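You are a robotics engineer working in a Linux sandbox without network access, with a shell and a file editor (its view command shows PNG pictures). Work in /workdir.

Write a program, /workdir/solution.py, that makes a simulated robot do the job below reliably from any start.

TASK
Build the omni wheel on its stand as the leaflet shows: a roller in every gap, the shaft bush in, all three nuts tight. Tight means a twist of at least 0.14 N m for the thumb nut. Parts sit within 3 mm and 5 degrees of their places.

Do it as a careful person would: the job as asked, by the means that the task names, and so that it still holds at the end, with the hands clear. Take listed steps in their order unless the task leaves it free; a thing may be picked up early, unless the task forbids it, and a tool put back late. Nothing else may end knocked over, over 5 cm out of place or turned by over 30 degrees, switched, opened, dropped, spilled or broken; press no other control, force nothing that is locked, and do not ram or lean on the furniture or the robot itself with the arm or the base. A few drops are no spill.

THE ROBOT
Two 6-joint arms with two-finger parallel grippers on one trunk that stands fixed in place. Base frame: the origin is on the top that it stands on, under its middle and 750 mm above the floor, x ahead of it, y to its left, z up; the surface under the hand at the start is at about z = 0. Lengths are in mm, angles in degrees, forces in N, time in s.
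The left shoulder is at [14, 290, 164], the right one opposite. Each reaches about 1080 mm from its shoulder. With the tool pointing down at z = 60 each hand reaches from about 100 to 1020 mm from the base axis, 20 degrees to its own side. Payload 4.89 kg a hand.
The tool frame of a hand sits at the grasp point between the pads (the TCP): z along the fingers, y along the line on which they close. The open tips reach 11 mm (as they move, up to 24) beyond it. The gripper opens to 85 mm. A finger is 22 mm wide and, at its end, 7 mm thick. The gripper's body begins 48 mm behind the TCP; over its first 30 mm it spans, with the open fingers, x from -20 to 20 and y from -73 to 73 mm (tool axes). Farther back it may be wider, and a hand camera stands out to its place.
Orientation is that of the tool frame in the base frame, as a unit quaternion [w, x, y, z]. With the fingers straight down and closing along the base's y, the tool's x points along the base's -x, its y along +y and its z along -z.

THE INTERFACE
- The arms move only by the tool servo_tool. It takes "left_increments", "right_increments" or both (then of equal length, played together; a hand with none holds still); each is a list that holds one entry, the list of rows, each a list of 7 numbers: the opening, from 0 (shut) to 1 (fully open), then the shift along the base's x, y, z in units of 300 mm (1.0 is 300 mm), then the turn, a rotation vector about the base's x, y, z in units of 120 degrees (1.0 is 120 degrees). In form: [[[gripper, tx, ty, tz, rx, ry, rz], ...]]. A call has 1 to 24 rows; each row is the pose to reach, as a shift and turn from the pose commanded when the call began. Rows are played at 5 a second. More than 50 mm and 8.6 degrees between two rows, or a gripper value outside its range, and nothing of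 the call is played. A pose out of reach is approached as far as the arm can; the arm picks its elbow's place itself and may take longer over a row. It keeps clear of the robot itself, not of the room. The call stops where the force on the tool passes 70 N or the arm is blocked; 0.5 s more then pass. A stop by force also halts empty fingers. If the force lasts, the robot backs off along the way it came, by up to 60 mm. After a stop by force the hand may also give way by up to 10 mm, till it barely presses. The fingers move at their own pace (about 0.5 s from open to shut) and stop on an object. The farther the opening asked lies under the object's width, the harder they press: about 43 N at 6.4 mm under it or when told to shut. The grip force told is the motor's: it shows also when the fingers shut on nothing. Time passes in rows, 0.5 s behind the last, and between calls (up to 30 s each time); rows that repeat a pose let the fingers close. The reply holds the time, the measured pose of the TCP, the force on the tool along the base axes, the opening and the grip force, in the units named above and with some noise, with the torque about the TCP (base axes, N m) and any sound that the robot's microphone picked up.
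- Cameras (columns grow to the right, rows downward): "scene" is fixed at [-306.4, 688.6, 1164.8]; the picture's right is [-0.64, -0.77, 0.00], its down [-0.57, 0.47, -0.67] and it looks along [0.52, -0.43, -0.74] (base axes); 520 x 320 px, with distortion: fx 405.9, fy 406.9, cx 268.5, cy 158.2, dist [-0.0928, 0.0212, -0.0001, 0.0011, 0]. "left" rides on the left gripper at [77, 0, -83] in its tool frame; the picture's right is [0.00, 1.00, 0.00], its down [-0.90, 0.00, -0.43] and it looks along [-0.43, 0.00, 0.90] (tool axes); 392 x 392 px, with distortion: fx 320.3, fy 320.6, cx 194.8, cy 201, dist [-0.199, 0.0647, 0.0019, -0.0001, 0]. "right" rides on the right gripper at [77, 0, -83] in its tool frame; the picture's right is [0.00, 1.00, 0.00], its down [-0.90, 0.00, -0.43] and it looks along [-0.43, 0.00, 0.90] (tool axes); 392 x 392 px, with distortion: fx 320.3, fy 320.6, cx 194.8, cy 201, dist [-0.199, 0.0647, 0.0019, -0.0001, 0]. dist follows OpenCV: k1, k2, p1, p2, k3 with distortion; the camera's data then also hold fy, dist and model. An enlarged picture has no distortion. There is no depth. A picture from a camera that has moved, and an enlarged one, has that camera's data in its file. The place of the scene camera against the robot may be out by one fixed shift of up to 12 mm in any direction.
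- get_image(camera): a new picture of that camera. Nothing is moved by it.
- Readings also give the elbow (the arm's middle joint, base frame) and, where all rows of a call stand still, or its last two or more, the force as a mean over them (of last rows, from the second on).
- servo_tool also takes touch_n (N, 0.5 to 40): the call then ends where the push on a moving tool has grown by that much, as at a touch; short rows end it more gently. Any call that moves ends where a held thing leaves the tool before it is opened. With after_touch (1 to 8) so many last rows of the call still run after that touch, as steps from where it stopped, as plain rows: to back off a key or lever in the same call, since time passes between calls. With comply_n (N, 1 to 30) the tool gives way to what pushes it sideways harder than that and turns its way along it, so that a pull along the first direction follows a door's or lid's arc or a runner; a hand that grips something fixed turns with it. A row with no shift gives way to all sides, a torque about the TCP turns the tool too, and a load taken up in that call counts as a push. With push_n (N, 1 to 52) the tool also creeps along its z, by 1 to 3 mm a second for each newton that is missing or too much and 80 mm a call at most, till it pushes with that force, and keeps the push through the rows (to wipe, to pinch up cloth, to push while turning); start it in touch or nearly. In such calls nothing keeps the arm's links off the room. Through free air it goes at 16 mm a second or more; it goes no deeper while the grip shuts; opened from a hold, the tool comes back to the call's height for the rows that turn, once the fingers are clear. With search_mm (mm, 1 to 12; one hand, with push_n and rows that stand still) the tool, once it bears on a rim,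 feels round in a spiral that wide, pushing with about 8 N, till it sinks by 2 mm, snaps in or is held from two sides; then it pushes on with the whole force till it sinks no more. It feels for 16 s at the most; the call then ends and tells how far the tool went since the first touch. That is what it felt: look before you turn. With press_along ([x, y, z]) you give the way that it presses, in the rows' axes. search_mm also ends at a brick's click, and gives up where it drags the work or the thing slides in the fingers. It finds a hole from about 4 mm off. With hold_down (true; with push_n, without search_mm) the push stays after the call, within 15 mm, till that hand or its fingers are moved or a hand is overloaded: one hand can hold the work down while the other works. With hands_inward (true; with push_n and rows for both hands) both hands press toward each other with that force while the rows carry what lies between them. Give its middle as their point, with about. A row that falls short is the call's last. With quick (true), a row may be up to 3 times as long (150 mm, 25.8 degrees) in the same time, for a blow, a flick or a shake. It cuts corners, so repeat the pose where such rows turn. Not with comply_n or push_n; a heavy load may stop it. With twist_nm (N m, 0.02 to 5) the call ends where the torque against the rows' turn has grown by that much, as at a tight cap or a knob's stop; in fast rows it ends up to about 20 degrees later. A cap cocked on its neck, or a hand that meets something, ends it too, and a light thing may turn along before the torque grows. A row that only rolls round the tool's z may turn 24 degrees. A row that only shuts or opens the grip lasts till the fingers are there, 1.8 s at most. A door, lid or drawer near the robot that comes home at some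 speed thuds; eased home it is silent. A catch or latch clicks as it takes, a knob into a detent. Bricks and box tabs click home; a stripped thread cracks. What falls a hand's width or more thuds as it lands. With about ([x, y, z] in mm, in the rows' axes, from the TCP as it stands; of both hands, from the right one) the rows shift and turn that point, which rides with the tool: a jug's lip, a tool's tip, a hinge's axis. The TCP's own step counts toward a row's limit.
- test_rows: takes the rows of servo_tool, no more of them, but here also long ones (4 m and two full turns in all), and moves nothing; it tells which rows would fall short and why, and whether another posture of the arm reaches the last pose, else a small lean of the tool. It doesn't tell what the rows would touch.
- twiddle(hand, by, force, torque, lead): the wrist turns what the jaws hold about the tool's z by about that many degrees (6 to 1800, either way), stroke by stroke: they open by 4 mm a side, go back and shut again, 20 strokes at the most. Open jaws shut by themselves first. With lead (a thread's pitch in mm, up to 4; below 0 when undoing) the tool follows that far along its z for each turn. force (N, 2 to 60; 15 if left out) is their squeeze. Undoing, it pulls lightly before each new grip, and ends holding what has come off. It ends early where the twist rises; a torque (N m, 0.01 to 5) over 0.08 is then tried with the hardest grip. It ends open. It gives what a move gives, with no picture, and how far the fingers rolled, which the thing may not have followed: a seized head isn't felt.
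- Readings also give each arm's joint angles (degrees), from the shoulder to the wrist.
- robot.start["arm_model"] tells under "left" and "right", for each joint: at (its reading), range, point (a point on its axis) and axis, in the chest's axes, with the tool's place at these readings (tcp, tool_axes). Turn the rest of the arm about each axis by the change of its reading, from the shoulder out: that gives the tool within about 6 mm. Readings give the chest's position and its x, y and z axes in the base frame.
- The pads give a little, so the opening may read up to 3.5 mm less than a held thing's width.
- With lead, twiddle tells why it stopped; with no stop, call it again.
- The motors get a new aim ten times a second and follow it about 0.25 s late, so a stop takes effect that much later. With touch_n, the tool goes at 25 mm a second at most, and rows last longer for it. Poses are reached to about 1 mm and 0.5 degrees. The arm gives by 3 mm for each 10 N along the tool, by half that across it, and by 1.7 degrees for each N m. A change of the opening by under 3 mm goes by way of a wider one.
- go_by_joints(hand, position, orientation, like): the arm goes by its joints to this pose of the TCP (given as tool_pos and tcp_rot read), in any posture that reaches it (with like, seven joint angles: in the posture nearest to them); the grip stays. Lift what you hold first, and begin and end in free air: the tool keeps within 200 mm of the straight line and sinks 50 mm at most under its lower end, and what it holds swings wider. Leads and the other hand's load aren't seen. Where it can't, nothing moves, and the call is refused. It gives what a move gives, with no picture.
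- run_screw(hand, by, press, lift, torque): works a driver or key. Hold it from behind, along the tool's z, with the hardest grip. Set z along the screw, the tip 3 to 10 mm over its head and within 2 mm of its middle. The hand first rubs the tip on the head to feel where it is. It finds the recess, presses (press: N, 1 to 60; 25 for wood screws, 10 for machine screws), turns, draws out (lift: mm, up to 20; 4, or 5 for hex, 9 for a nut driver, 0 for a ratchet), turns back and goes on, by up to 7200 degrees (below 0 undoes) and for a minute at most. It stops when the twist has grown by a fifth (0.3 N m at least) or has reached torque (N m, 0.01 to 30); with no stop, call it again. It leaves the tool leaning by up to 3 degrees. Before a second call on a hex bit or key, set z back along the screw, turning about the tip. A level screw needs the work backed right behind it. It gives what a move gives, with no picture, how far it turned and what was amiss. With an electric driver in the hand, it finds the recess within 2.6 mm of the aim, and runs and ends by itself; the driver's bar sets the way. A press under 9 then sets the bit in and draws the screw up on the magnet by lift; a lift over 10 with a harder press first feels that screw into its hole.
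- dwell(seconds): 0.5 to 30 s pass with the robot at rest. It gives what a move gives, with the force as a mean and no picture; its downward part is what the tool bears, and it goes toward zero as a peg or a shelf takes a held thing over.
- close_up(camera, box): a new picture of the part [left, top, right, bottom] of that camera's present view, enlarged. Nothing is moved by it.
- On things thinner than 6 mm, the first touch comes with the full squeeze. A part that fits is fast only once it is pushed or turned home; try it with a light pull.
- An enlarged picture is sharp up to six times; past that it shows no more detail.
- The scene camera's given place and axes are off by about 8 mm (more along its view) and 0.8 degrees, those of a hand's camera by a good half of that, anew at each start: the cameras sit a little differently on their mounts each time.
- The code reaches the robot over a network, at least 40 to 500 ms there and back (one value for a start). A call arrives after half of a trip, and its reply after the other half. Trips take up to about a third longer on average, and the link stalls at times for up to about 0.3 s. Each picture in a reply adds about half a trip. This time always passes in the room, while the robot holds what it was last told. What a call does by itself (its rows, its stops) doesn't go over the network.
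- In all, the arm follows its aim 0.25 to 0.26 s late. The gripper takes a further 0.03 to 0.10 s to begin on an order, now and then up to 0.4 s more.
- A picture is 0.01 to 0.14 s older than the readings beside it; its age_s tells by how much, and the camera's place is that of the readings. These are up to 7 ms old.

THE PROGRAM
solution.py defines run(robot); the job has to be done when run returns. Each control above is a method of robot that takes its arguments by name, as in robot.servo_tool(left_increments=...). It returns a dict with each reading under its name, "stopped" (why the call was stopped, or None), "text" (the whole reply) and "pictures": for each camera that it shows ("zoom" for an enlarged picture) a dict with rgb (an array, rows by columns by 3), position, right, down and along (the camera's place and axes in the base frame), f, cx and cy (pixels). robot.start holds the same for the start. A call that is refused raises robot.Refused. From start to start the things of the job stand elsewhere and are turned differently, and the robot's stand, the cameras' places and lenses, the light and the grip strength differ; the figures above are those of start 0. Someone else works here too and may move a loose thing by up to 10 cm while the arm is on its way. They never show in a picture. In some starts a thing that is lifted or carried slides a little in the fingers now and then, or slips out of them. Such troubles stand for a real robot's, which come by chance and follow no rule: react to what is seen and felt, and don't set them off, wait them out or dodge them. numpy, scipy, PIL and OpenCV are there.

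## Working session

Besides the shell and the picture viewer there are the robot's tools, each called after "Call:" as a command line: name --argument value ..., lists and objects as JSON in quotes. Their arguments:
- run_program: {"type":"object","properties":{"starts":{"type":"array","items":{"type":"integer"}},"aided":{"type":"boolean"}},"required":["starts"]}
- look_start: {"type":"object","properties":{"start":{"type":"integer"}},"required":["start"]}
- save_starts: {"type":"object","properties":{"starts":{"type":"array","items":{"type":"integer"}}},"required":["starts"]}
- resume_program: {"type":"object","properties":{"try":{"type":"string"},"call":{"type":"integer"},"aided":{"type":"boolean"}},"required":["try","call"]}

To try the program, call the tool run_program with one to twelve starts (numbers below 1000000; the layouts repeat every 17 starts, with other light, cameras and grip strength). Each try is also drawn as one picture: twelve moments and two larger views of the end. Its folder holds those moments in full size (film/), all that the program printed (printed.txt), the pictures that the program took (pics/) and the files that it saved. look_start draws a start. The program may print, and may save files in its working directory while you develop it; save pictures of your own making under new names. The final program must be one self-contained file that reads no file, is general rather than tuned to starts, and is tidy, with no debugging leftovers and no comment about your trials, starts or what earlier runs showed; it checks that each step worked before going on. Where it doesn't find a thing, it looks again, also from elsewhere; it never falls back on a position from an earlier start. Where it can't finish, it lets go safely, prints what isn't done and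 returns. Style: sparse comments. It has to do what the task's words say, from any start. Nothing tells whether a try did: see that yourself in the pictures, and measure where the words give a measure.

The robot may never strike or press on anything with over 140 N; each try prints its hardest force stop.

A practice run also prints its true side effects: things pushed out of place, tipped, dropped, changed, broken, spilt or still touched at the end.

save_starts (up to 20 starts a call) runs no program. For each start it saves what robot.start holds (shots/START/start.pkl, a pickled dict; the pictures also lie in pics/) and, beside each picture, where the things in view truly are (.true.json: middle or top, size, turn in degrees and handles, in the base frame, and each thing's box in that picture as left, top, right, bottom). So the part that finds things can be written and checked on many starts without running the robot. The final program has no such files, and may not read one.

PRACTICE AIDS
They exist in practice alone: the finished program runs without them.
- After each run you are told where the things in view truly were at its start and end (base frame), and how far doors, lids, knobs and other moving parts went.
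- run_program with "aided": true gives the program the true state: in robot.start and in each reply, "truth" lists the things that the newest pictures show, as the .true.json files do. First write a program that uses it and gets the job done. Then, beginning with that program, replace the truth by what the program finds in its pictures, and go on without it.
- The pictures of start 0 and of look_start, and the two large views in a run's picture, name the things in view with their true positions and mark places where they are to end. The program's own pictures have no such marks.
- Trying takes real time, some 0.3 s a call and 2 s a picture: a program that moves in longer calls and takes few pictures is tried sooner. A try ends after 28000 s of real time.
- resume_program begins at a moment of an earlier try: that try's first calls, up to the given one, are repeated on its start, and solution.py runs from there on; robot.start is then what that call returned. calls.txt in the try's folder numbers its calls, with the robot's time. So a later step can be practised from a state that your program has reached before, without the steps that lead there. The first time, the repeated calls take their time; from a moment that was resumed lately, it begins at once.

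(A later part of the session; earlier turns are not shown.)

```bash
cd /workdir/dev; cat src/c_vision.py; cat devhooks.py lib.py show.py sum.sh
```

```text
# ---------------------------------------------------------------- seeing

CAMERA = frame((77, 0, -83), (0, -25.5, 0)) @ spin(90)
CLIPPED = 240
SIGHT_STEPS = np.array([0.7, 1.5, 2.5, 4, 6, 9, 12, 16, 20, 25, 31, 38, 46, 55])


def tip_reach(width):
    """How far the finger tips stand beyond the TCP at this opening."""
    return np.sqrt(57.15 ** 2 - (width / 2 - 4.9) ** 2) - 33.1


def finger_boxes(width):
    """Boxes in the tool frame round the pad, its back and the links of the finger on the +y side."""
    tip, y = tip_reach(width), width / 2
    return np.array([[(-11, y, tip - 38), (11, y + 7.5, tip)],
                     [(-9, y + 7, tip - 38), (9, y + 14, tip - 6)],
                     [(-19.5, y + 1, tip - 55), (19.5, y + 33, tip - 37)]])


class View:
    """One picture of a hand camera."""

    def __init__(self, picture, camera, width):
        self.camera, self.width = camera, width
        self.image = cv2.GaussianBlur(np.asarray(picture['rgb'], np.float32), (0, 0), 0.8)
        self.told = frame(picture['position'])
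        axes = np.array([picture['right'], picture['down'], picture['along']]).T
        self.told[:3, :3] = Rotation.from_matrix(axes).as_matrix()
        self.focal = np.array([picture['f'], picture.get('fy', picture['f'])])
        self.centre = np.array([picture['cx'], picture['cy']])
        self.distortion = picture.get('dist', np.zeros(5))

    @property
    def pose(self):
        return frame(self.camera.camera_shift) @ self.told @ self.camera.error

    @property
    def tool(self):
        return frame(self.camera.camera_shift) @ self.told @ inv(CAMERA)

    @property
    def eye(self):
        return self.pose[:3, 3]

    def project(self, points):
        return self.pixels(at(inv(self.pose), points))

    def pixels(self, local):
        x, y = np.moveaxis(local[..., :2] / np.maximum(local[..., 2:], 1), -1, 0)
        k1, k2, p1, p2, k3 = self.distortion
        r2 = np.minimum(x * x + y * y, 1.5)
        scale = 1 + r2 * (k1 + r2 * (k2 + r2 * k3))
        bent = np.stack([x * scale + 2 * p1 * x * y + p2 * (r2 + 2 * x * x),
                         y * scale + 2 * p2 * x * y + p1 * (r2 + 2 * y * y)], -1)
        return bent * self.focal + self.centre

    def sample(self, points, image=None):
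        """The picture's values at a two-dimensional array of points."""
        return cv2.remap(self.image if image is None else image, self.project(points).astype(np.float32), None,
                         cv2.INTER_LINEAR, borderMode=cv2.BORDER_REPLICATE)

    def tint(self, values):
        """Red, green and blue as shares of the table's, which in a washed-out picture is brighter than it shows."""
        if self.camera.white.min() > CLIPPED:
            values = values * (0.45 + 0.2 * ramp(values, 215, 255))
        return np.moveaxis((values + 4) / (self.camera.white + 4), -1, 0)

    def shows(self, points):
        """Which points lie in the picture and not behind the fingers."""
        pixels = self.project(points)
        shown = ((pixels > 3) & (pixels < np.array(self.image.shape[1::-1]) - 4)).all(-1)
        to_tool = inv(self.tool)
        eye = at(to_tool, self.eye)
        rays = at(to_tool, points) - eye + 1e-9
        for box in finger_boxes(self.width) + np.array([(-0.8, -0.3, 0), (0.8, 1, 0.8)]):
            for side in (1, -1):
                a, b = [(corner * (1, side, 1) - eye) / rays for corner in box]
                enter, leave = np.minimum(a, b).max(-1), np.maximum(a, b).min(-1)
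                shown &= (enter > leave) | (enter > 1) | (leave < 0)
        return shown


def seen_edges(shape, pose, eye, others=()):
    """Points on the edges that show from the eye, the directions across them, and their weights."""
    local_eye = at(inv(pose), eye)
    edges = shape.outline(local_eye)
    points = edges[:, :3]
    sight = unit(local_eye - points)
    across = np.cross(edges[:, 3:], sight)
    way = points[:, None] + SIGHT_STEPS[:, None] * sight[:, None]
    open_to_eye = shape.depth(way).max(1) < 0.2
    for other, other_pose in others:
        open_to_eye &= other.depth(at(inv(other_pose) @ pose, way[:, 1:])).max(1) < -0.2
    crease = shape.depth(points - 1.5 * sight) > 0.1
    weight = norm(across, axis=1) * np.where(crease, 0.5, 1) * open_to_eye
    keep = weight > 0.12
    return at(pose, points[keep]), unit(across[keep]) @ pose[:3, :3].T, weight[keep]


def match_edges(view, shape, pose, reach, others=()):
    """For each edge point: the offset of the nearest edge in the picture, and how distinct that is."""
    eye = view.eye
    points, across, weight = seen_edges(shape, pose, eye, others)
    shown = view.shows(points)
    points, across, weight = points[shown], across[shown], weight[shown]
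    if not len(points):
        return points, across, weight, weight, weight
    weight = weight * np.where(view.sample(points[None])[0].min(1) > CLIPPED, 0.25, 1)
    pixel = norm(pose[:3, 3] - eye) / view.focal[0]
    step = max(reach / 10, 0.35 * pixel)
    offsets = np.arange(-11, 12) * step
    half = max(step, 1.2 * pixel)
    along = np.cross(across, unit(points - eye)) * 1.5 * pixel
    change = 0
    for slide, side in itertools.product((-1, 0, 1), (-1, 1)):
        probes = (points + slide * along)[:, None] + (offsets + side * half)[:, None] * across[:, None]
        change = change + side * np.sqrt(view.sample(probes) + 8)
    size = norm(change, axis=2)
    distinct = size ** 2 / (size ** 2 + 1.5 ** 2)
    peak = (size[:, 1:-1] >= size[:, 2:]) & (size[:, 1:-1] > size[:, :-2])
    merit = peak * (distinct * size ** 0.25)[:, 1:-1] * np.exp(-(offsets[1:-1] / reach) ** 2)
    row, best = np.arange(len(points)), merit.argmax(1) + 1
    before, top, after = size[row, best - 1], size[row, best], size[row, best + 1]
    fine = np.clip(0.5 * (after - before) / np.maximum(2 * top - before - after, 1e-6), -1, 1)
    return points, across, weight, offsets[best] + fine * step, distinct[row, best] * peak[row, best - 1]


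def edge_equations(view, shape, pose, reach, others=()):
    """Weighted linear equations for a small move of the part (six columns) and of the camera (six more)."""
    points, across, weight, offset, distinct = match_edges(view, shape, pose, reach, others)
    gain = np.sqrt(weight * distinct / (1 + (offset / (0.4 * reach)) ** 2)) / max(0.5, 0.5 * reach)
    axes = view.pose[:3, :3]
    columns = np.hstack([across, np.radians(np.cross(points - pose[:3, 3], across)),
                         -across @ axes, -np.radians(np.cross(points - view.eye, across)) @ axes])
    return columns * gain[:, None], offset * gain


def agreement(view, shape, pose, others=()):
    """From 0 to 1: how well the picture bears out this pose of the part."""
    _, _, weight, offset, distinct = match_edges(view, shape, pose, 0.8, others)
    if weight.sum() < 8:
        return 0.0
    slack = max(0.45, 0.8 * norm(pose[:3, 3] - view.eye) / view.focal[0])
    edges = (weight * distinct * np.exp(-0.5 * (offset / slack) ** 2)).sum() / weight.sum()
    spots = at(pose, shape.spots)
    spots = spots[view.shows(spots)]
    colour = shape.colour(*view.tint(view.sample(spots[None]))).mean() if len(spots) else 1
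    return edges * min(1, 0.2 + 1.2 * colour)


def fit(views, shape, guess, reach=3.0, slack=(10, 10, 10, 20, 20, 20), axes=UPRIGHT, others=()):
    """The pose near the guess that suits the pictures best, and its lowest agreement.

    slack tells how far the guess may be off, in shift and turn along the axes.
    """
    pose, stiffness = guess, np.diag(1 / np.array(slack, float)) @ np.kron(np.eye(2), axes[:3, :3].T)
    for reach in np.geomspace(reach, 0.6, 7).repeat([2, 1, 1, 1, 1, 1, 2]):
        parts = [edge_equations(view, shape, pose, reach, others) for view in views]
        gone = np.r_[pose[:3, 3] - guess[:3, 3], turn_of(pose @ inv(guess))]
        step = np.linalg.lstsq(np.vstack([a[:, :6] for a, _ in parts] + [stiffness]),
                               np.concatenate([b for _, b in parts] + [-stiffness @ gone]), rcond=None)[0]
        pose = nudged(pose, step[:3], step[3:])
    return pose, min(agreement(view, shape, pose, others) for view in views)


def fit_with_camera(views, shape, pose, reach):
    """Like fit, but also finds how the camera sits on its mount."""
    camera = views[0].camera
    stiffness = np.hstack([np.zeros((6, 6)), np.diag([0.1] * 3 + [0.5] * 3)])
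    for reach in np.geomspace(reach, 0.7, 14):
        parts = [edge_equations(view, shape, pose, reach) for view in views]
        gone = np.r_[np.zeros(6), camera.error[:3, 3], turn_of(camera.error)]
        step = np.linalg.lstsq(np.vstack([a for a, _ in parts] + [stiffness]),
                               np.concatenate([b for _, b in parts] + [-stiffness @ gone]), rcond=None)[0]
        pose = nudged(pose, step[:3], step[3:6])
        camera.error = camera.error @ frame(step[6:9], step[9:])
    return pose, np.median([agreement(view, shape, pose) for view in views])


class Patch:
    """A part of a picture, redrawn square to the line of sight, in which outlines are looked for."""

    def __init__(self, view, shape, places):
        self.shape, self.eye, self.middle = shape, view.eye, places.mean(0)
        self.axes = frame(turn=swing(UP, self.eye - self.middle))[:3, :3]
        self.margin = int(1.15 * shape.radius / shape.grain) + 2
        cells = self.cells(places)
        spread = np.abs(cells).max()
        self.places = tuple((cells + spread).T)
        steps = np.arange(-spread - self.margin, spread + self.margin + 1) * shape.grain
        values = view.sample(self.middle + lattice(steps, steps) @ self.axes[:, :2].T)
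        self.colour = shape.colour(*view.tint(values)).astype(np.float32)
        smooth = cv2.GaussianBlur(np.sqrt(values + 8), (0, 0), 0.7)
        du, dv = np.gradient(smooth, axis=(0, 1))
        uu, vv, uv = (du * du).sum(2), (dv * dv).sum(2), (du * dv).sum(2)
        power = uu + vv
        self.field = np.dstack([uu - vv, 2 * uv]) / (0.5 * power + 0.5 * cv2.dilate(power, None) + 0.03)[..., None]

    def cells(self, points):
        local = (points - self.eye) @ self.axes
        return np.rint(local[:, :2] / -local[:, 2:] * norm(self.eye - self.middle) / self.shape.grain).astype(int)

    def scores(self, attitude):
        pose = frame(self.middle) @ attitude
        points, across, weight = seen_edges(self.shape, pose, self.eye)
        u, v = unit(across @ self.axes[:, :2]).T
        template = np.zeros((2 * self.margin + 1, 2 * self.margin + 1, 2), np.float32)
        cells = np.clip(self.cells(points) + self.margin, 0, 2 * self.margin)
        np.add.at(template, tuple(cells.T), np.stack([u * u - v * v, 2 * u * v], 1) * (weight / weight.sum())[:, None])
        edges = cv2.matchTemplate(self.field, template, cv2.TM_CCORR)
        spots = np.clip(self.cells(at(pose, self.shape.spots)) + self.margin, 0, 2 * self.margin)
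        colour = np.mean([self.colour[a:a + len(edges), b:b + len(edges)] for a, b in spots], 0)
        return (edges * ramp(colour, 0.25, 0.85))[self.places]


def search(views, shape, middle, spread, heights, attitudes, count):
    """The likeliest poses of a part within spread of the middle, as (score, pose), best first."""
    steps = np.arange(-spread, spread + 0.1, shape.grain)
    grid = lattice(middle[0] + steps, middle[1] + steps, heights)
    places = grid.reshape(-1, 3)
    coarse = grid[::4, ::4, len(heights) // 2]
    patches, shown = [], []
    for view in views:
        mask = view.shows(coarse)
        if mask.any():
            patches.append(Patch(view, shape, places))
            shown.append(mask.repeat(4, 0).repeat(4, 1)[:len(steps), :len(steps)].repeat(len(heights)))
    if not any(cv2.blur(patch.colour, (9, 9)).max() > 0.4 for patch in patches):
        return []
    share = np.array(shown) / np.maximum(np.sum(shown, 0), min(1.3, len(views)))
    found = []
    for attitude in attitudes:
        scores = sum(part * patch.scores(attitude) for part, patch in zip(share, patches)).reshape(grid.shape[:3])
        flat = scores.max(2).astype(np.float32)
        for i, j in np.argwhere((flat >= cv2.dilate(flat, np.ones((13, 13), np.uint8))) & (flat > 0.12)):
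            found.append((flat[i, j], grid[i, j, scores[i, j].argmax()], attitude))
    found.sort(key=lambda entry: -entry[0])
    return [(score, frame(place) @ attitude) for score, place, attitude in found[:count]]


def distinct_finds(found, apart):
    kept = []
    for score, pose in sorted(found, key=lambda entry: -entry[0]):
        if all(norm(pose[:2, 3] - other[:2, 3]) > apart for _, other in kept):
            kept.append((score, pose))
    return kept


def sweep(views, shape, area, highest=8):
    """Where in the area (x0, x1, y0, y1) such parts seem to rest on things up to that high, as (score, pose)."""
    spread, lifts = 65 * shape.grain ** 0.5, np.arange(0, highest + 1, 4)
    xs, ys = [np.linspace(low + spread, high - spread, int(np.ceil((high - low) / (2 * spread))))
              for low, high in (area[:2], area[2:])]
    found = []
    for attitudes, height in shape.rests:
        finds = [find for middle in itertools.product(xs, ys)
                 for find in search(nearest_views(views, middle), shape, middle, spread, height + lifts, attitudes, 80)]
        found += distinct_finds(finds, shape.apart)
    return sorted(found, key=lambda entry: -entry[0])


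def nearest_views(views, place):
    return sorted(views, key=lambda view: norm(view.eye[:2] - place[:2]))[:3]


def recognise(views, shape, finds, others=()):
    """Refines the best of the finds that differ from each other; returns the best pose and its agreement."""
    guesses = []
    for _, pose in finds:
        if len(guesses) < 8 and all(distance(pose, other) > 6 or norm(turn_of(pose @ inv(other))) > 22
                                    for other in guesses):
            guesses.append(pose)
    results = [(None, 0)]
    for guess in guesses:
        if isinstance(shape, Plate):
            guess, _ = fit(views, shape, guess, 5, others=others)
        pose, score = fit(views, shape, guess, others=others)
        if isinstance(shape, Plate):
            score = min(score, 0.1 + max(agreement(view, shape.marks, pose, others) for view in views))
        if not any(other is shape and distance(pose, known) < 0.8 * shape.radius for other, known in others):
            results.append((pose, score))
    return max(results, key=lambda result: result[1])



# ---- dev hooks
import pickle, time as _time, base64, traceback, builtins
np.set_printoptions(precision=2, suppress=True, linewidth=200)
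_LOG = open('log.txt', 'w'); _N = [0]; _T = [0, None]; _T0 = _time.time()
def log(*a): builtins.print(f'[{_N[0]} {_T[0]:.0f}s]', *a, file=_LOG, flush=True)
def print(*a): log('PRINT', *a); builtins.print(*a)
def desc(T): return 'None' if T is None else f"{T[:3,3].round(2)} tilt {tilt_of(T):.1f} ax {heading_of(T[:3,2]):.0f} yaw {heading_of(T[:3,0]):.1f}"
class _Spy:
    def __init__(s, r): s.__dict__['r'] = r
    def __getattr__(s, k):
        f = getattr(s.r, k)
        if k in ('start', 'Refused'): return f
        def g(**kw):
            rep = f(**kw); _N[0] += 1; _T[0] = rep.get('time', _T[0]); _T[1] = rep
            extra = [l for l in rep['text'].split('\n') if not l.startswith(('left_', 'right_', 'time', 'chest', 'left joints', 'right joints', 'taken')) and 'times; it has' not in l and 'every row is in reach' not in l]
            h = 'left' if 'left_increments' in kw or kw.get('hand') == 'left' else 'right'
            if extra or rep['stopped']: log('      <', k, {a: b for a, b in kw.items() if 'incr' not in a}, ' | '.join(extra)[:400 if k == 'twiddle' else 110], '| STOP' if rep['stopped'] else '', rep.get(h + '_tool_pos', ''), rep.get(h + '_ft_force', ''), rep.get(h + '_width', ''))
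            return rep
        return g
_photo = Arm.photograph; _vinit = View.__init__
def _vi(s, picture, camera, width): _vinit(s, picture, camera, width); s.raw = picture
View.__init__ = _vi
def _ph(s, target=None, radius=None):
    v = _photo(s, target, radius); v.n = _N[0]
    with open('views.pkl', 'ab') as f:
        pic = dict(v.raw); pic['rgb'] = cv2.imencode('.png', np.asarray(pic['rgb']))[1]
        pickle.dump(dict(n=_N[0], hand=s.side, pic=pic, width=s.width, error=s.error, white=s.white, target=target, shift=s.camera_shift, pose=s.pose), f)
    return v
Arm.photograph = _ph
_fit = fit
def fit(views, shape, guess, *a, **k):
    pose, score = _fit(views, shape, guess, *a, **k)
    who = traceback.extract_stack(limit=2)[0].name
    if who not in ('spot', 'recognise', 'chart', 'nut_height'):
        log('  fit', who, shape.name, [v.n for v in views], desc(pose), 'd', (pose - guess)[:3, 3], turn_of(pose @ inv(guess)).round(1), f'score {score:.2f}')
        with open('fits.pkl', 'ab') as f: pickle.dump((who, shape.name, [v.n for v in views], guess, pose, score, [(s.name, p) for s, p in k.get('others', ())]), f)
    return pose, score
def _wrap(cls, name, before=None, after=None):
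    f = getattr(cls, name)
    def g(*a, **k):
        if before: before(*a, **k)
        r = f(*a, **k)
        if after: after(r, *a, **k)
        return r
    setattr(cls, name, g)
def _examined(r, s, shape, place, spread, *a):
    log('  examine', r[2].side, shape.name, place.round(1), spread, _V, '->', desc(r[0]), f'score {r[1]:.2f}')
    with open('fits.pkl', 'ab') as f: pickle.dump(('examine', shape.name, list(_V), frame(place), r[0], r[1], [(q.name, p) for q, p in s.table.around(place, shape.radius + spread)]), f)
_V = []
def _surveyed(r, *a): _V[:] = [v.n for v in r]
_wrap(Scout, 'survey', after=_surveyed)
_wrap(Scout, 'examine', after=_examined)
_wrap(Scout, 'spot', after=lambda r, s, shape, views, *a: log('  spot', shape.name, [v.n for v in views][:2], [p[:3, 3].round().tolist() for p in r[:3]]) if len(s.table.loose) + len(s.table.built) > 20 else None)
_wrap(Job, 'stroke', after=lambda r, s, arm, nut, hold, a, b, o, tw: log(f'  stroke {hold:.0f} {tw:.2f} -> {(a - arm.yaw) if r else np.inf:.0f}', arm.width, arm.force, arm.torque[2], 'gf', _T[1][arm.side + '_grasp_force']))
_wrap(Job, 'nut_height', after=lambda r, *a: log(f'  nut height {r:.2f}'))
_wrap(Job, 'shove', before=lambda *a: log('  SHOVE'))
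_wrap(Scout, 'look_round', before=lambda *a: log('  LOOK ROUND'))
_wrap(Scout, 'calibrate', after=lambda r, s, arm, g: log('calibrate', arm.side, desc(r), arm.error[:3, 3], turn_of(arm.error), arm.tool_shift))
_wrap(Scout, 'map_table', after=lambda r, s, st: [log('  map', i.shape.name, desc(i.pose)) for i in s.table.loose])
_wrap(Job, 'plan', after=lambda r, s, arm, item, seat: log('  plan NONE') if r is None else log('  plan', 'seat' if r[1] is seat else 'REST ' + desc(r[1]), 'pick', arm.angles(item.pose @ r[0].tool).round(), 'put', arm.angles(r[2]).round(), r[0].tool[:3, 3]))
_wrap(Arm, 'grip', after=lambda r, s, o, rows=3: rows == 1 or log(f'  grip {o:.1f} -> {s.width}', s.pose[:3, 3], 'err', (s.pose - s.aim)[:3, 3], 'F', s.force))
def _moved(r, s, *targets, **k):
    if not r and distance(s.aim, targets[-1]) > 2: log('  MISS', s.side, (s.pose - targets[-1])[:3, 3], turn_of(s.pose @ inv(targets[-1])), [t[:3, 3].round().tolist() for t in targets], s.scatter, s.doubt, s.force)
_wrap(Arm, 'move', after=_moved)
_SH = {s.name: s for s in (STAND, BLUE, GREY, ORANGE, WHITE, ROLLER, BUSH, NUT)}
def _dump(job, item, step):
    shape = item.shape
    log('=== STEP', len(job.table.built), shape.name, f'real {_time.time() - _T0:.0f}')
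    items = lambda L: [dict(vars(i), shape=i.shape.name) for i in L]
    st = dict(arms=[{k: v for k, v in vars(a).items() if k not in ('robot', 'table', 'other')} for a in job.arms], stand=job.scout.stand, loose=items(job.table.loose), built=items(job.table.built), floor=job.table.floor, clutter=job.table.clutter, n=_N[0])
    import zlib; open(f'state{len(job.table.built)}.z', 'wb').write(zlib.compress(pickle.dumps(st)))
_wrap(Job, 'persist', before=_dump)
def _restore(job, blob):
    import zlib; st = pickle.loads(zlib.decompress(base64.b64decode(blob)))
    for a, d in zip(job.arms, st['arms']): vars(a).update(d)
    def items(L):
        out = []
        for d in L: i = Item(None, None); vars(i).update(d); i.shape = _SH[d['shape']]; out.append(i)
        return out
    job.scout.stand = st['stand']; t = job.table; t.loose, t.built, t.floor, t.clutter = items(st['loose']), items(st['built']), st['floor'], st['clutter']; t.refresh(); _N[0] = st['n']
_BLOB = None
_begin = Scout.begin; _build = Job.build
def _b(job):
    if _BLOB is None: return _build(job)
    _restore(job, _BLOB); Scout.begin = lambda s: None
    return _build(job)
Job.build = _b
_run = run
def run(robot):
    try: _run(_Spy(robot))
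    except Exception: log(traceback.format_exc()); builtins.print(traceback.format_exc()[-100:])
    log('END', f'real {_time.time() - _T0:.0f}')
import glob,os
_d=os.path.dirname(os.path.abspath(__file__))
for _f in sorted(glob.glob(_d+'/src/*.py')): exec(compile(open(_f).read(),_f,'exec'))
import pickle,time
from util import *
np.set_printoptions(precision=2,suppress=True,linewidth=200)
class Cam:
    def __init__(s): s.error=np.eye(4); s.camera_shift=np.zeros(3); s.white=np.array([180.,180,180])
def overlay(v,shape,pose,im=None,col=(0,255,0),others=()):
    im=np.clip(v.image,0,255).astype('u1').copy() if im is None else im
    P,_,w=seen_edges(shape,pose,v.eye,others); P=P[v.shows(P)]
    for u in v.project(P): cv2.circle(im,tuple((u*8).astype(int).tolist()),6,col,-1,cv2.LINE_AA,3)
    return im
def desc(T): return f"{T[:3,3].round(2)} tilt {tilt_of(T):.1f} ax {heading_of(T[:3,2]):.0f} yaw {heading_of(T[:3,0]):.1f}"
def load(run):
    out={}
    with open(f'{_d}/../runs/{run}/views.pkl','rb') as f:
        while True:
            try: r=pickle.load(f)
            except EOFError: break
            r['pic']['rgb']=cv2.imdecode(r['pic']['rgb'],1); c=Cam(); c.error=r['error']; c.white=r['white']; c.camera_shift=r.get('shift',np.zeros(3))
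            v=View(r['pic'],c,r['width']); v.r=r; v.n=r['n']; v.rgb=r['pic']['rgb']; out[r['n']]=v
    return out
def ov(r):
    L,T=pickle.load(open(f'/tmp/ov{r}.pkl','rb')); O=[]
    for pic,e,w,s,wd in L:
        c=Cam(); c.error,c.white,c.camera_shift=e,w,s; v=View(pic,c,wd); v.rgb=pic['rgb']; O.append(v)
    return O,T
SH={s.name:s for s in (STAND,BLUE,GREY,ORANGE,WHITE,ROLLER,BUSH,NUT)}
def fits(run):
    out=[]
    with open(f'{_d}/../runs/{run}/fits.pkl','rb') as f:
        while True:
            try: out.append(pickle.load(f))
            except EOFError: return out
import zlib
def state(run,k):
    """table and calibrated overview views of a run"""
    st=pickle.loads(zlib.decompress(open(f'{_d}/../runs/{run}/state{k}.z','rb').read())); t=Table()
    def items(L):
        out=[]
        for d in L: i=Item(None,None); vars(i).update(d); i.shape=SH[d['shape']]; out.append(i)
        return out
    t.loose,t.built,t.floor,t.clutter=items(st['loose']),items(st['built']),st['floor'],st['clutter']; t.refresh()
    V=load(run)
    for v in V.values():
        a=st['arms'][v.r['hand']=='right']; v.camera.error,v.camera.white,v.camera.camera_shift=a['error'],a['white'],a['camera_shift']
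    return t,V,[V[k] for k in sorted(V)[:12]],st
"""show.py RUN n1 n2 ... : overlay of the last fit that used each view"""
from lib import *
import sys
run=sys.argv[1]; a=sys.argv[2:]; raw='raw' in a; a=[int(x) for x in a if x!='raw']
V=load(run); F=fits(run); ims=[];lab=[]
for n in a:
    v=V[n]; f=[f for f in F if n in f[2] and f[4] is not None]; im=v.rgb.copy(); l=str(n)
    if f:
        f=max(f,key=lambda f:f[5]); o=[(SH[s],p) for s,p in f[6]]; l+=f' {f[0]} {agreement(v,SH[f[1]],f[4],o):.2f}'
        if not raw: im=overlay(v,SH[f[1]],f[4],im,others=o)
    ims.append(im); lab.append(l)
montage(ims,'/tmp/s.png',min(4,len(ims)),330 if len(ims)>3 else 392,lab)
cd /workdir/runs; date; for d in $1_*; do echo "$d $(tail -1 $d/log.txt) $(grep -c REST $d/log.txt) rests $(grep -c SHOVE $d/log.txt) shoves $(grep -c '  spot' $d/log.txt) spots"; done
```

```bash
cd /workdir/runs; awk '/=== STEP 17/,0' 032_start83/log.txt | cut -c1-220 | head -80; grep "map bush" 032_start83/log.txt
```

```text
[505 803s] === STEP 17 bush real 1018
[513 814s]   examine right bush [ 364.9 -438.2   35. ] 10 [510, 513] -> [ 360.79 -449.98   27.26] tilt 79.2 ax -90 yaw -98.3 score 0.40
[519 821s]   examine right bush [ 364.9 -438.2   20. ] 45 [516, 519] -> [ 366.7  -427.01    9.14] tilt 89.0 ax -91 yaw -141.1 score 0.40
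[525 830s]   examine right bush [ 366.7 -427.     9.1] 10 [522, 525] -> [ 366.03 -439.62   12.41] tilt 71.7 ax -97 yaw -86.8 score 0.29
[531 838s]   spot bush [528, 531] [[366.0, -443.0, 15.0], [445.0, -440.0, 24.0], [367.0, -404.0, 16.0]]
[537 854s]   examine right bush [ 366.3 -442.9   14.9] 30 [534, 537] -> [ 383.97 -420.07   63.63] tilt 94.8 ax -89 yaw 89.4 score 0.30
[543 862s]   examine right bush [ 445.4 -440.1   23.6] 30 [540, 543] -> [ 453.05 -431.44   19.17] tilt 91.2 ax -91 yaw 145.1 score 0.37
[549 870s]   examine right bush [ 453.1 -431.4   19.2] 10 [546, 549] -> [ 456.8  -421.87   27.71] tilt 132.9 ax 87 yaw -93.1 score 0.30
[577 912s]   spot bush [553, 555] [[557.0, 175.0, 56.0], [394.0, -454.0, 14.0], [547.0, -393.0, 22.0]]
[585 953s]   examine left bush [556.9 174.5  56. ] 30 [582, 585] -> [527.29 191.15  10.31] tilt 89.1 ax 89 yaw 10.7 score 0.46
[592 970s]   examine left bush [527.3 191.2  10.3] 10 [588, 592] -> [528.2  181.03   8.51] tilt 80.1 ax 93 yaw 77.0 score 0.42
[600 982s]   examine right bush [ 394.3 -454.2   14.4] 30 [597, 600] -> [ 394.2  -462.98   27.89] tilt 88.8 ax -90 yaw -82.6 score 0.35
[606 989s]   examine right bush [ 394.2 -463.    27.9] 10 [603, 606] -> [ 393.96 -463.4    31.63] tilt 92.0 ax -90 yaw 108.0 score 0.35
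[612 1001s]   examine right bush [ 546.5 -393.5   21.6] 30 [609, 612] -> [ 547.69 -380.85    8.19] tilt 87.4 ax 0 yaw 26.6 score 0.37
[618 1012s]   examine right bush [ 547.7 -380.9    8.2] 10 [615, 618] -> [ 549.78 -381.58    5.19] tilt 96.9 ax -0 yaw 173.5 score 0.31
[624 1020s]   examine right bush [ 435.7 -454.2   27.2] 30 [621, 624] -> [ 452.37 -429.34   21.68] tilt 71.6 ax 92 yaw 98.1 score 0.30
[630 1030s]   examine right bush [371.9  -8.1  34. ] 50 [627, 630] -> [376.35 -53.17  78.14] tilt 91.2 ax 90 yaw -56.4 score 0.34
[636 1041s]   examine right bush [376.4 -53.2  78.1] 10 [633, 636] -> [382.4  -53.47  81.29] tilt 97.6 ax 75 yaw -100.9 score 0.21
[643 1054s]   examine right bush [287.1  -7.8  34. ] 50 [639, 643] -> [305.15 -49.71  92.2 ] tilt 85.5 ax -92 yaw -87.4 score 0.27
[649 1067s]   examine right bush [286.7 -92.7  34. ] 50 [646, 649] -> [307.43 -75.06 102.96] tilt 133.1 ax -1 yaw -178.8 score 0.17
[655 1078s]   examine right bush [371.6 -93.   34. ] 50 [652, 655] -> [377.52 -79.49  97.12] tilt 179.5 ax -138 yaw -178.4 score 0.27
[708 1157s]   spot bush [660, 662] [[413.0, -265.0, 12.0], [367.0, -206.0, 25.0], [367.0, -457.0, 25.0]]
[714 1194s]   examine right bush [ 412.7 -264.8   12.5] 30 [711, 714] -> [ 411.5  -282.24   11.64] tilt 94.1 ax 88 yaw -103.8 score 0.22
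[720 1201s]   examine right bush [ 367.4 -206.5   24.6] 30 [717, 720] -> [ 366.09 -222.88   10.51] tilt 91.2 ax -90 yaw 74.6 score 0.37
[726 1210s]   examine right bush [ 366.1 -222.9   10.5] 10 [723, 726] -> [ 362.57 -232.02   17.81] tilt 89.3 ax -90 yaw -17.2 score 0.26
[732 1218s]   examine right bush [ 367.  -457.4   25. ] 30 [729, 732] -> [ 368.1  -451.18    9.82] tilt 91.1 ax -90 yaw 82.1 score 0.33
[738 1225s]   examine right bush [ 368.1 -451.2    9.8] 10 [735, 738] -> [ 364.35 -441.8    22.94] tilt 131.1 ax -84 yaw 95.7 score 0.29
[744 1237s]   examine right bush [ 545.6 -393.6   19.1] 30 [741, 744] -> [ 542.26 -386.01   17.52] tilt 127.1 ax 170 yaw -11.3 score 0.24
[750 1250s]   examine right bush [371.9  -8.1  34. ] 50 [747, 750] -> [341.4  -30.09  89.16] tilt 89.1 ax 149 yaw 147.6 score 0.20
[756 1260s]   examine right bush [287.1  -7.8  34. ] 50 [753, 756] -> [249.31 -20.93   5.21] tilt 94.9 ax -92 yaw 102.3 score 0.20
[762 1271s]   examine right bush [286.7 -92.7  34. ] 50 [759, 762] -> [ 291.01 -142.06   18.81] tilt 140.8 ax 165 yaw -10.9 score 0.09
[768 1283s]   examine right bush [371.6 -93.   34. ] 50 [765, 768] -> [ 336.63 -138.06   99.46] tilt 119.9 ax 168 yaw -4.5 score 0.15
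[768 1283s] PRINT Not finished: no bush was found. Still to do: bush, nut, nut, nut.
[770 1293s] END real 1447
[81 123s]   map bush [ 364.94 -438.18   34.98] tilt 178.9 ax 32 yaw 0.1
```

```bash
cd /workdir/runs; grep -n "PRINT\|=== STEP" 032_start90/log.txt | cut -c1-160 | tail -25
```

```text
152:[402 554s] === STEP 10 roller real 973
162:[434 594s] === STEP 11 roller real 995
168:[450 613s] PRINT roller: it slipped out; trying again
179:[493 658s] === STEP 12 roller real 1042
187:[518 684s] === STEP 13 roller real 1059
195:[544 717s] === STEP 14 roller real 1079
205:[573 752s] === STEP 15 roller real 1101
213:[598 776s] === STEP 16 white cover real 1119
221:[625 812s] === STEP 17 bush real 1150
232:[658 855s] === STEP 18 nut real 1200
238:[675 881s] PRINT nut: it slipped out; trying again
251:[722 932s] PRINT nut: it can be neither gripped nor pushed; trying again
257:[737 946s] PRINT nut: it can be neither gripped nor pushed; trying again
263:[752 962s] PRINT nut: it can be neither gripped nor pushed; trying again
269:[767 977s] PRINT nut: it can be neither gripped nor pushed; trying again
275:[782 992s] PRINT nut: it can be neither gripped nor pushed; trying again
281:[797 1007s] PRINT nut: it can be neither gripped nor pushed; trying again
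287:[812 1022s] PRINT nut: it can be neither gripped nor pushed; trying again
293:[827 1037s] PRINT nut: it can be neither gripped nor pushed; trying again
299:[842 1052s] PRINT nut: it can be neither gripped nor pushed; trying again
305:[857 1068s] PRINT nut: it can be neither gripped nor pushed; trying again
311:[872 1083s] PRINT nut: it can be neither gripped nor pushed; trying again
317:[887 1098s] PRINT nut: it can be neither gripped nor pushed; trying again
329:[928 1144s] PRINT nut: it can be neither gripped nor pushed; trying again
330:[928 1144s] PRINT Not finished: the nut could not be fitted. Still to do: nut, nut, nut.
```

```bash
cd /workdir/dev; python3 show.py 032_start83 510 528 531 609 612 615 618 741 raw; sed -n 232,252p ../runs/032_start90/log.txt | cut -c1-200
```

```text
[658 855s] === STEP 18 nut real 1200
[665 868s]   examine right nut [ 537.5 -218.7    7.5] 10 [661, 665] -> [ 538.05 -218.43    9.7 ] tilt 1.1 ax 81 yaw 60.8 score 0.82
[666 868s]   plan REST [ 280.  -220.    17.5] tilt 0.0 ax 0 yaw 0.0 pick [  2. -15.   6.] put [ -7. -13. -30.] [-1.6   5.96 18.01]
[669 872s]   fit pick nut [669] [ 537.33 -217.36    9.53] tilt 1.1 ax 9 yaw 80.9 d [-0.72  1.07 -0.17] [-0.2  1.1  0. ] score 0.83
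[672 877s]   grip 11.0 -> 20.0 [ 531.05 -218.86   27.29] err [-0.13 -0.8  -0.23] F [ 0.  -0.9 -0.4]
[675 881s]       < servo_tool {} stopped in row 10 (right hand): the held thing left the tool; the commanded pose is now the measured one | STOP [355.7, -219.0, 62.4] [0.0, 0.4, -0.8] 10.9
[675 881s] PRINT nut: it slipped out; trying again
[681 886s]   examine right nut [ 447.4 -217.7   20. ] 45 [678, 681] -> [ 482.88 -217.89   14.71] tilt 0.7 ax 162 yaw -60.1 score 0.74
[687 893s]   examine right nut [ 482.9 -217.9   14.7] 10 [684, 687] -> [ 483.   -218.33   15.04] tilt 1.5 ax 59 yaw -0.1 score 0.85
[687 893s]   plan NONE
[687 893s]   LOOK ROUND
[696 901s]   plan NONE
[696 901s]   SHOVE
[707 917s]   examine right nut [ 482.8 -250.1   20. ] 45 [704, 707] -> [ 482.97 -253.26   15.61] tilt 1.4 ax -179 yaw 180.0 score 0.78
[713 923s]   examine right nut [ 483.  -253.3   15.6] 10 [710, 713] -> [ 482.6  -252.81   15.46] tilt 1.3 ax -148 yaw 59.8 score 0.86
[713 923s]   plan NONE
[713 923s]   LOOK ROUND
[722 932s]   plan NONE
[722 932s]   SHOVE
[722 932s] PRINT nut: it can be neither gripped nor pushed; trying again
[728 938s]   examine right nut [ 482.6 -252.8   15.5] 10 [725, 728] -> [ 482.51 -253.08   15.96] tilt 1.6 ax -151 yaw -120.5 score 0.87
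```

View /tmp/s.png

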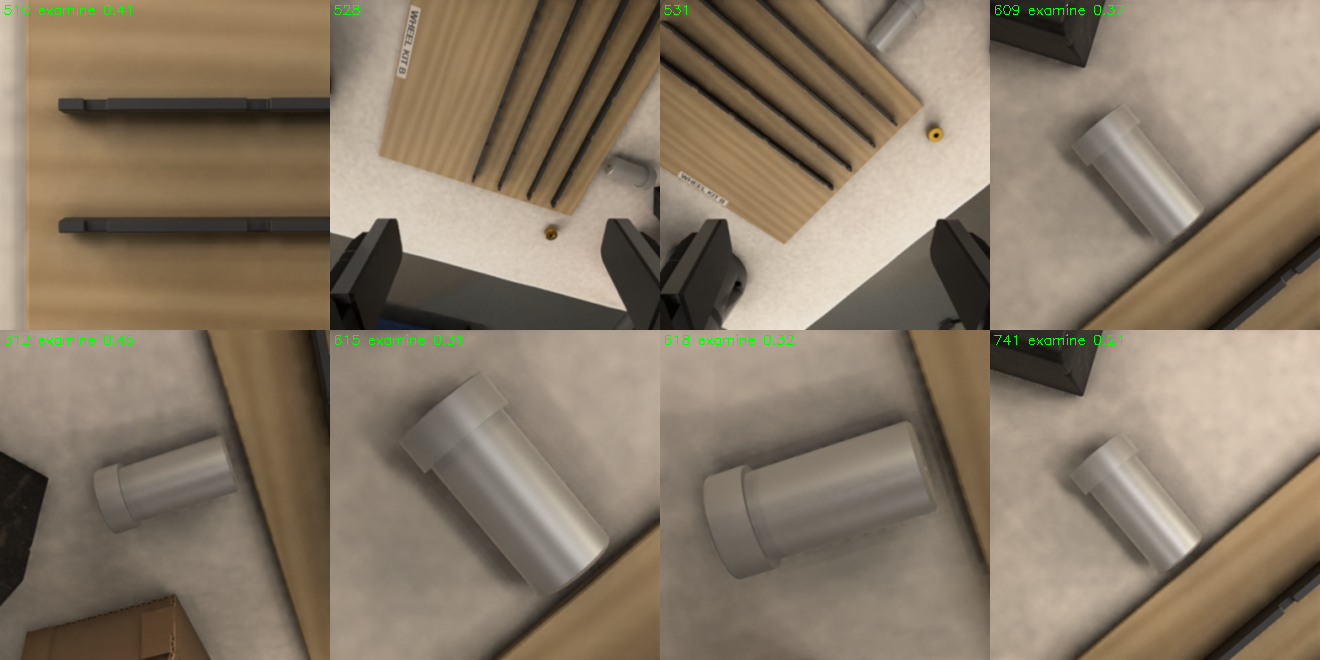

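```bash
cd /workdir/runs; for d in 03[0-2]_start* 02[0-9]_start*; do n=${d##*start}; echo "$d L$((n%17)) $(grep 'map bush' $d/log.txt | cut -c1-90) $(grep -m1 'examine.*bush' $d/log.txt | sed 's/.*score/score/')"; done 2>/dev/null | grep map | sort -k2,2 | cut -c1-140 | tail -70; cat ../dev/src/b_shapes.py | sed -n 1,216p
```

```text
025_start51 L0 [79 94s]   map bush [ 257.06 -321.36   38.13] tilt 0.3 ax -174 yaw -0.1 score 0.66
026_start68 L0 [81 99s]   map bush [ 256.65 -319.38   37.52] tilt 1.9 ax -96 yaw -0.2 
031_start68 L0 [81 100s]   map bush [ 256.4  -319.46   37.64] tilt 1.7 ax -97 yaw -0.1 score 0.71
032_start85 L0 [81 95s]   map bush [ 255.68 -320.79   37.69] tilt 1.2 ax -28 yaw -0.2 score 0.72
025_start52 L1 [77 117s]   map bush [ 525.59 -485.05   30.11] tilt 1.0 ax -93 yaw 0.1 score 0.69
031_start69 L1 [81 138s]   map bush [ 523.34 -487.39   29.94] tilt 2.2 ax 106 yaw -0.2 
032_start69 L1 [81 136s]   map bush [ 523.54 -487.66   30.51] tilt 2.4 ax 99 yaw -0.2 score 0.66
032_start86 L1 [81 109s]   map bush [ 524.26 -485.62   29.99] tilt 0.4 ax -61 yaw -0.2 score 0.65
025_start61 L10 [79 108s]   map bush [ 419.86 -530.04   27.88] tilt 0.4 ax 17 yaw 0.2 score 0.74
031_start78 L10 [81 98s]   map bush [ 418.56 -528.45   33.97] tilt 1.6 ax 14 yaw 0.2 score 0.73
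025_start62 L11 [79 96s]   map bush [ 271.99 -148.96   30.35] tilt 0.7 ax 50 yaw 0.4 
026_start62 L11 [81 97s]   map bush [ 271.04 -148.67   31.83] tilt 1.0 ax 93 yaw -0.5 
031_start62 L11 [81 100s]   map bush [ 271.34 -148.74   31.36] tilt 0.9 ax 49 yaw -0.1 score 0.74
031_start79 L11 [81 98s]   map bush [ 271.13 -147.92   29.46] tilt 0.5 ax -50 yaw -0.1 score 0.78
025_start63 L12 [79 118s]   map bush [ 229.1  -319.45   38.65] tilt 1.4 ax -130 yaw -0.7 score 0.76
026_start63 L12 [81 122s]   map bush [ 228.5  -320.46   38.08] tilt 0.2 ax -97 yaw 0.7 
031_start63 L12 [81 123s]   map bush [ 229.26 -319.84   38.27] tilt 0.9 ax -141 yaw -0.7 score 0.75
031_start80 L12 [81 101s]   map bush [ 228.86 -318.75   38.99] tilt 0.7 ax 142 yaw -0.4 score 0.68
032_start81 L13 [81 110s]   map bush [ 257.31 -417.81   39.33] tilt 1.1 ax -49 yaw 0.3 score 0.63
025_start65 L14 [79 109s]   map bush [ 540.64 -363.29   30.72] tilt 1.5 ax 32 yaw -0.3 score 0.69
032_start82 L14 [81 138s]   map bush [ 539.25 -363.     31.55] tilt 1.0 ax 24 yaw -0.3 score 0.65
025_start66 L15 [79 96s]   map bush [ 545.09 -384.26   23.87] tilt 85.5 ax 0 yaw 0.4 score 0.61
026_start66 L15 [81 98s]   map bush [ 544.94 -384.48   22.44] tilt 88.6 ax -1 yaw -0.2 score 0.64
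032_start83 L15 [81 123s]   map bush [ 364.94 -438.18   34.98] tilt 178.9 ax 32 yaw 0.1 score 0.40
026_start67 L16 [81 110s]   map bush [ 251.4  -399.3    38.44] tilt 1.1 ax -64 yaw 0.4 score 0.71
032_start84 L16 [81 102s]   map bush [ 250.02 -400.36   37.98] tilt 0.8 ax 102 yaw -0.2 score 0.70
025_start53 L2 [79 117s]   map bush [ 439.81 -439.41   38.09] tilt 1.4 ax 120 yaw 0.0 score 0.71
026_start70 L2 [80 127s]   map bush [ 440.49 -439.79   36.02] tilt 0.4 ax -28 yaw 0.3 score 0.76
031_start70 L2 [80 128s]   map bush [ 440.62 -439.97   36.65] tilt 0.6 ax -38 yaw 0.1 score 0.75
032_start87 L2 [80 131s]   map bush [ 440.04 -438.58   30.75] tilt 0.8 ax 14 yaw -0.1 score 0.74
026_start71 L3 [81 104s]   map bush [ 241.45 -203.27   39.08] tilt 1.2 ax 69 yaw 0.0 
031_start71 L3 [81 105s]   map bush [ 241.46 -203.76   38.5 ] tilt 1.2 ax 90 yaw -0.3 score 0.74
032_start88 L3 [81 98s]   map bush [ 241.77 -204.66   39.39] tilt 0.7 ax 82 yaw 0.3 score 0.75
025_start55 L4 [79 98s]   map bush [ 434.37 -521.3    34.61] tilt 0.6 ax 126 yaw 0.1 score 0.71
026_start72 L4 [81 100s]   map bush [ 438.86 -522.43   24.91] tilt 0.9 ax -59 yaw 0.1 score 0.78
032_start89 L4 [81 107s]   map bush [ 437.36 -523.6    27.38] tilt 0.4 ax -70 yaw 0.2 score 0.79
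025_start56 L5 [79 118s]   map bush [ 235.96 -276.7    37.71] tilt 2.3 ax -93 yaw -0.3 score 0.77
026_start73 L5 [81 115s]   map bush [ 235.74 -279.15   37.9 ] tilt 1.7 ax 104 yaw -0.3 score 0.81
032_start90 L5 [81 100s]   map bush [ 235.26 -276.84   38.5 ] tilt 0.6 ax -14 yaw 0.1 score 0.80
025_start40 L6 [79 106s]   map bush [ 216.33 -268.32   38.93] tilt 1.3 ax 110 yaw -0.4 score 0.75
026_start74 L6 [81 100s]   map bush [ 216.76 -267.98   38.59] tilt 0.6 ax 141 yaw -0.4 score 0.77
032_start91 L6 [81 107s]   map bush [ 216.98 -268.94   37.85] tilt 0.8 ax -171 yaw 0.1 score 0.80
031_start75 L7 [80 124s]   map bush [449.5   -1.95  30.74] tilt 0.5 ax 140 yaw -0.2 score 0.70
031_start76 L8 [80 100s]   map bush [ 498.97 -247.69   37.86] tilt 0.6 ax -129 yaw -0.2 score 0.68
026_start60 L9 [81 99s]   map bush [ 211.2  -209.17   38.9 ] tilt 1.8 ax 114 yaw 0.1 score 0.78
031_start77 L9 [81 99s]   map bush [ 212.46 -208.99   38.6 ] tilt 1.2 ax 86 yaw -0.0 score 0.83
# ---------------------------------------------------------------- the parts' shapes and colours

STUD_CIRCLE = 28.0
STUD_TOP = 96.0
FLANGE_TOP = 34.0
ROLLER_CIRCLE = 50.0
ROLLER_SINK = 3.0
STUDS = [at(spin(120 * k), (STUD_CIRCLE, 0, 0)) for k in range(3)]


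def ramp(value, low, high):
    return np.clip((value - low) / (high - low), 0, 1)


def blue(r, g, b):
    return ramp(b / r, 1.3, 1.7)


def orange(r, g, b):
    return ramp(r / b, 1.6, 1.95)


def brass(r, g, b):
    return ramp(g / b, 1.6, 2.0) * ramp(r / g, 1.65, 1.45)


def neutral(r, g, b):
    return ramp(np.abs(np.log(r / b)), 0.4, 0.22)


def pale(r, g, b):
    return neutral(r, g, b) * ramp(g, 0.25, 0.35)


def dark(r, g, b):
    return neutral(r, g, b) * ramp(g, 0.62, 0.45)


def steel(r, g, b):
    return ramp(np.abs(np.log(r / b)), 0.55, 0.3) * ramp(g, 0.22, 0.4)


def wood(r, g, b):
    return ramp(np.log(r / b), 0.2, 0.3)


def lying(step, span=360, tilt=90):
    return [spin(yaw) @ frame(turn=(0, tilt, 0)) for yaw in np.arange(0, span, step)]


def all_ways(step, span=180):
    turns = []
    for tilt in np.arange(0, span + 1, step):
        count = max(1, round(360 * np.sin(np.radians(tilt)) / step))
        turns += lying(360 / count, tilt=tilt)
    return turns


class Shape:
    """A rigid part.

    edges: samples of its sharp edges; spots: points that show its colour; radius: its reach from its origin;
    grain: the mm a pixel at which it is searched for; rests: its resting attitudes, each with the origin's height;
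    attitudes: all attitudes in which it may be met; alike: the turns that leave it the same;
    marks: small features that tell near-symmetric poses apart.
    """
    marks = None

    def outline(self, eye):
        return self.edges

    def skin(self):
        """Points that cover the surface."""
        steps = np.arange(-self.radius, self.radius, 1.2)
        points = lattice(steps, steps, steps[np.abs(steps) < 64]).reshape(-1, 3)
        return points[np.abs(self.depth(points) - 0.5) < 0.7]

    @property
    def apart(self):
        """How far two finds must lie from each other to count as two parts."""
        return np.clip(0.9 * self.radius, 17, 32)

    def lowest(self, pose):
        return at(pose, self.skin)[:, 2].min()


class Holes(Shape):
    def __init__(self, part, edges):
        self.colour, self.spots, self.depth, self.edges = part.colour, part.spots, part.depth, np.vstack(edges)

    def outline(self, eye):
        return self.edges if abs(unit(eye)[2]) > 0.65 else self.edges[:0]


class Plate(Shape):
    """Origin in the middle of the top face, x toward a stud hole."""
    radius, grain, width = 62, 1.6, 73.0
    alike = [spin(yaw) for yaw in (0, 120, 240)]

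    def __init__(self, name, colour, thickness, first_gap, notched):
        self.name, self.colour, self.thickness, self.first_gap = name, colour, thickness, first_gap
        rim = []
        for z, count in ((0, 6), (-thickness, 3)):
            rim += [line((36.5, -15, z), (36.5, 15, z), count), ring((0, 0, z), 60, count, 16.5, 43.5)]
            end = 46 if notched and z == 0 else 57
            rim += [line((37.5, y, z), (end, y, z), count // 2 + 1) for y in (16.1, -16.1)]
        if notched:
            for side in (1, -1):
                rim.append(line((47.5, side * 22.7, 0), (52.5, side * 22.7, 0), 1))
                rim += [line((x, side * 17, 0), (x, side * 22, 0), 1) for x in (46.6, 53.6)]
        self.spots = ring((0, 0, 0), 20, 8)[:, :3]
        self.marks = Holes(self, [ring(stud, 3.6, 10) for stud in STUDS])
        self.edges = np.vstack([carried(spin(first_gap), repeated(rim, 6)), ring((0, 0, 0), 14.05, 24),
                                self.marks.edges])
        self.level = [spin(yaw) for yaw in range(0, 120, 4)]
        self.rests = [(self.level, thickness)]
        self.attitudes = self.level + [tilt @ spin(yaw) for tilt in all_ways(15, 45)[1:] for yaw in range(0, 120, 6)]

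    def depth(self, points):
        x, y, z = np.moveaxis(points, -1, 0)
        radius = np.hypot(x, y)
        angle = np.radians(wrapped(np.degrees(np.arctan2(y, x)) - self.first_gap, 60))
        beside_gap = np.maximum(36.5 - radius * np.cos(angle), radius * np.abs(np.sin(angle)) - 16.1)
        return np.minimum.reduce([60 - radius, radius - 14.05, beside_gap, -z, z + self.thickness])


class Round(Shape):
    """A turned part with its origin in the middle of its axis z. Sections are (z0, r0, z1, r1), rings (z, r)."""
    alike = [spin(yaw) for yaw in range(0, 360, 15)]

    def __init__(self, name, colour, grain, width, sections, rings, spots, rests, attitudes):
        self.name, self.colour, self.grain, self.width = name, colour, grain, width
        self.spots, self.rests, self.attitudes = np.array(spots, float), rests, attitudes
        self.profile = np.array(sections, float).reshape(-1, 2)
        self.half = self.profile[-1, 0]
        self.radius = norm(self.profile, axis=1).max()
        pitch = 2.4 * grain
        self.edges = np.vstack([ring((0, 0, z), r, max(10, round(2 * np.pi * r / pitch))) for z, r in rings])
        self.meridian = np.vstack([line((r0, 0, z0), (r1, 0, z1), max(1, round((z1 - z0) / pitch)))
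                                   for z0, r0, z1, r1 in sections])

    def outline(self, eye):
        return np.vstack([self.edges, flanks(self.meridian, eye)])

    def depth(self, points):
        x, y, z = np.moveaxis(points, -1, 0)
        return np.minimum(np.interp(z, *self.profile.T) - np.hypot(x, y), self.half - np.abs(z))


class Stand(Shape):
    """Origin in the middle of the flange's top, x toward a stud."""
    name, radius, grain = 'stand', 100, 2.2
    colour = staticmethod(dark)

    def __init__(self):
        self.base = 12 - FLANGE_TOP
        self.edges = np.vstack([repeated([line((65, -62, self.base), (65, 62, self.base), 14)], 4),
                                ring((0, 0, 0), 35, 48)])
        self.stud = line((2.9, 0, 3), (2.9, 0, 46), 9)
        self.spots = ring((0, 0, self.base), 75, 4)[:, :3]
        self.attitudes = [spin(yaw) for yaw in range(0, 90, 3)]
        self.rests = [(self.attitudes, FLANGE_TOP)]

    def outline(self, eye):
        return np.vstack([self.edges] + [flanks(self.stud, eye, centre) for centre in STUDS])

    def depth(self, points):
        x, y, z = np.moveaxis(points, -1, 0)
        base = box_depth(points, np.array([-65, -65, -FLANGE_TOP]), np.array([65, 65, self.base]))
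        flange = np.minimum(35 - np.hypot(x, y), 3 - np.abs(z + 3))
        from_stud = np.minimum.reduce([np.hypot(x - sx, y - sy) for sx, sy, _ in STUDS])
        return np.maximum.reduce([base, flange, np.minimum(2.9 - from_stud, STUD_TOP - FLANGE_TOP - z)])


class Board(Shape):
    """One of the two kit boards; origin in the middle of the top face."""
    colour = staticmethod(wood)
    size = np.array([150, 155, 0])
    rails = [(x - 2, x + 2, -148, 148, 16) for x in (-14.5, 24.5, 70.5, 109.5)]

    def __init__(self):
        x, y, _ = self.size
        self.edges = repeated([line((x, -y, 0), (x, y, 0), 40), line((-x, y, 0), (x, y, 0), 40)], 2)
        self.spots = lattice([-110, -60, 48], [-100, -30, 30, 100], [0]).reshape(-1, 3)

    def depth(self, points):
        return box_depth(points, -self.size - 8 * UP, self.size)


STAND, BOARD = Stand(), Board()
BLUE = Plate('blue carrier', blue, 16, 30, True)
GREY = Plate('grey cover', pale, 10, 30, False)
ORANGE = Plate('orange carrier', orange, 16, 0, True)
WHITE = Plate('white cover', pale, 10, 0, False)
UPRIGHT, INVERTED = frame(), frame(turn=(180, 0, 0))
ROLLER = Round('roller', dark, 1.0, 24.0,
               sections=[(-22, 2.5, -15, 2.5), (-15, 10, -9, 11.3), (-9, 11.3, -3, 11.95), (-3, 11.95, 3, 11.95),
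                         (3, 11.95, 9, 11.3), (9, 11.3, 15, 10), (15, 2.5, 22, 2.5)],
               rings=[(-22, 2.3), (-15, 10), (15, 10), (22, 2.3)],
               spots=lattice([-5, 5], [-5, 5], [-9, 9]).reshape(-1, 3),
               rests=[(lying(10, 180), 14)], attitudes=all_ways(15, 90))
ROLLER.alike = Round.alike + [INVERTED @ turn for turn in Round.alike]
BUSH = Round('bush', steel, 1.1, 32.0,
             sections=[(-31, 13.65, 19, 13.65), (19, 16, 31, 16)],
             rings=[(-30, 13.65), (19, 16), (30.8, 15.9), (31, 4), (-31, 4)],
             spots=np.vstack([ring((0, 0, z), 9, 4)[:, :3] for z in (-18, 4, 25)]),
             rests=[([rise(-30), rise(-30) @ INVERTED], 61), (lying(10, tilt=87), 15)], attitudes=all_ways(15))
BUSH.marks = Holes(BUSH, [ring((0, 0, z), 4, 32) for z in (31, -31)])
NUT = Round('nut', brass, 0.7, 20.0,
            sections=[(-7.5, 7, -3.5, 7), (-3.5, 10, 7.5, 10)],
            rings=[(-7.3, 6.9), (-3.1, 10.1), (6.9, 10), (7.5, 9.4), (7.5, 3.9), (-7.5, 3.7)],
            spots=ring((0, 0, 2), 6.5, 6)[:, :3],
            rests=[([UPRIGHT] + lying(30), 8)], attitudes=all_ways(18))
```

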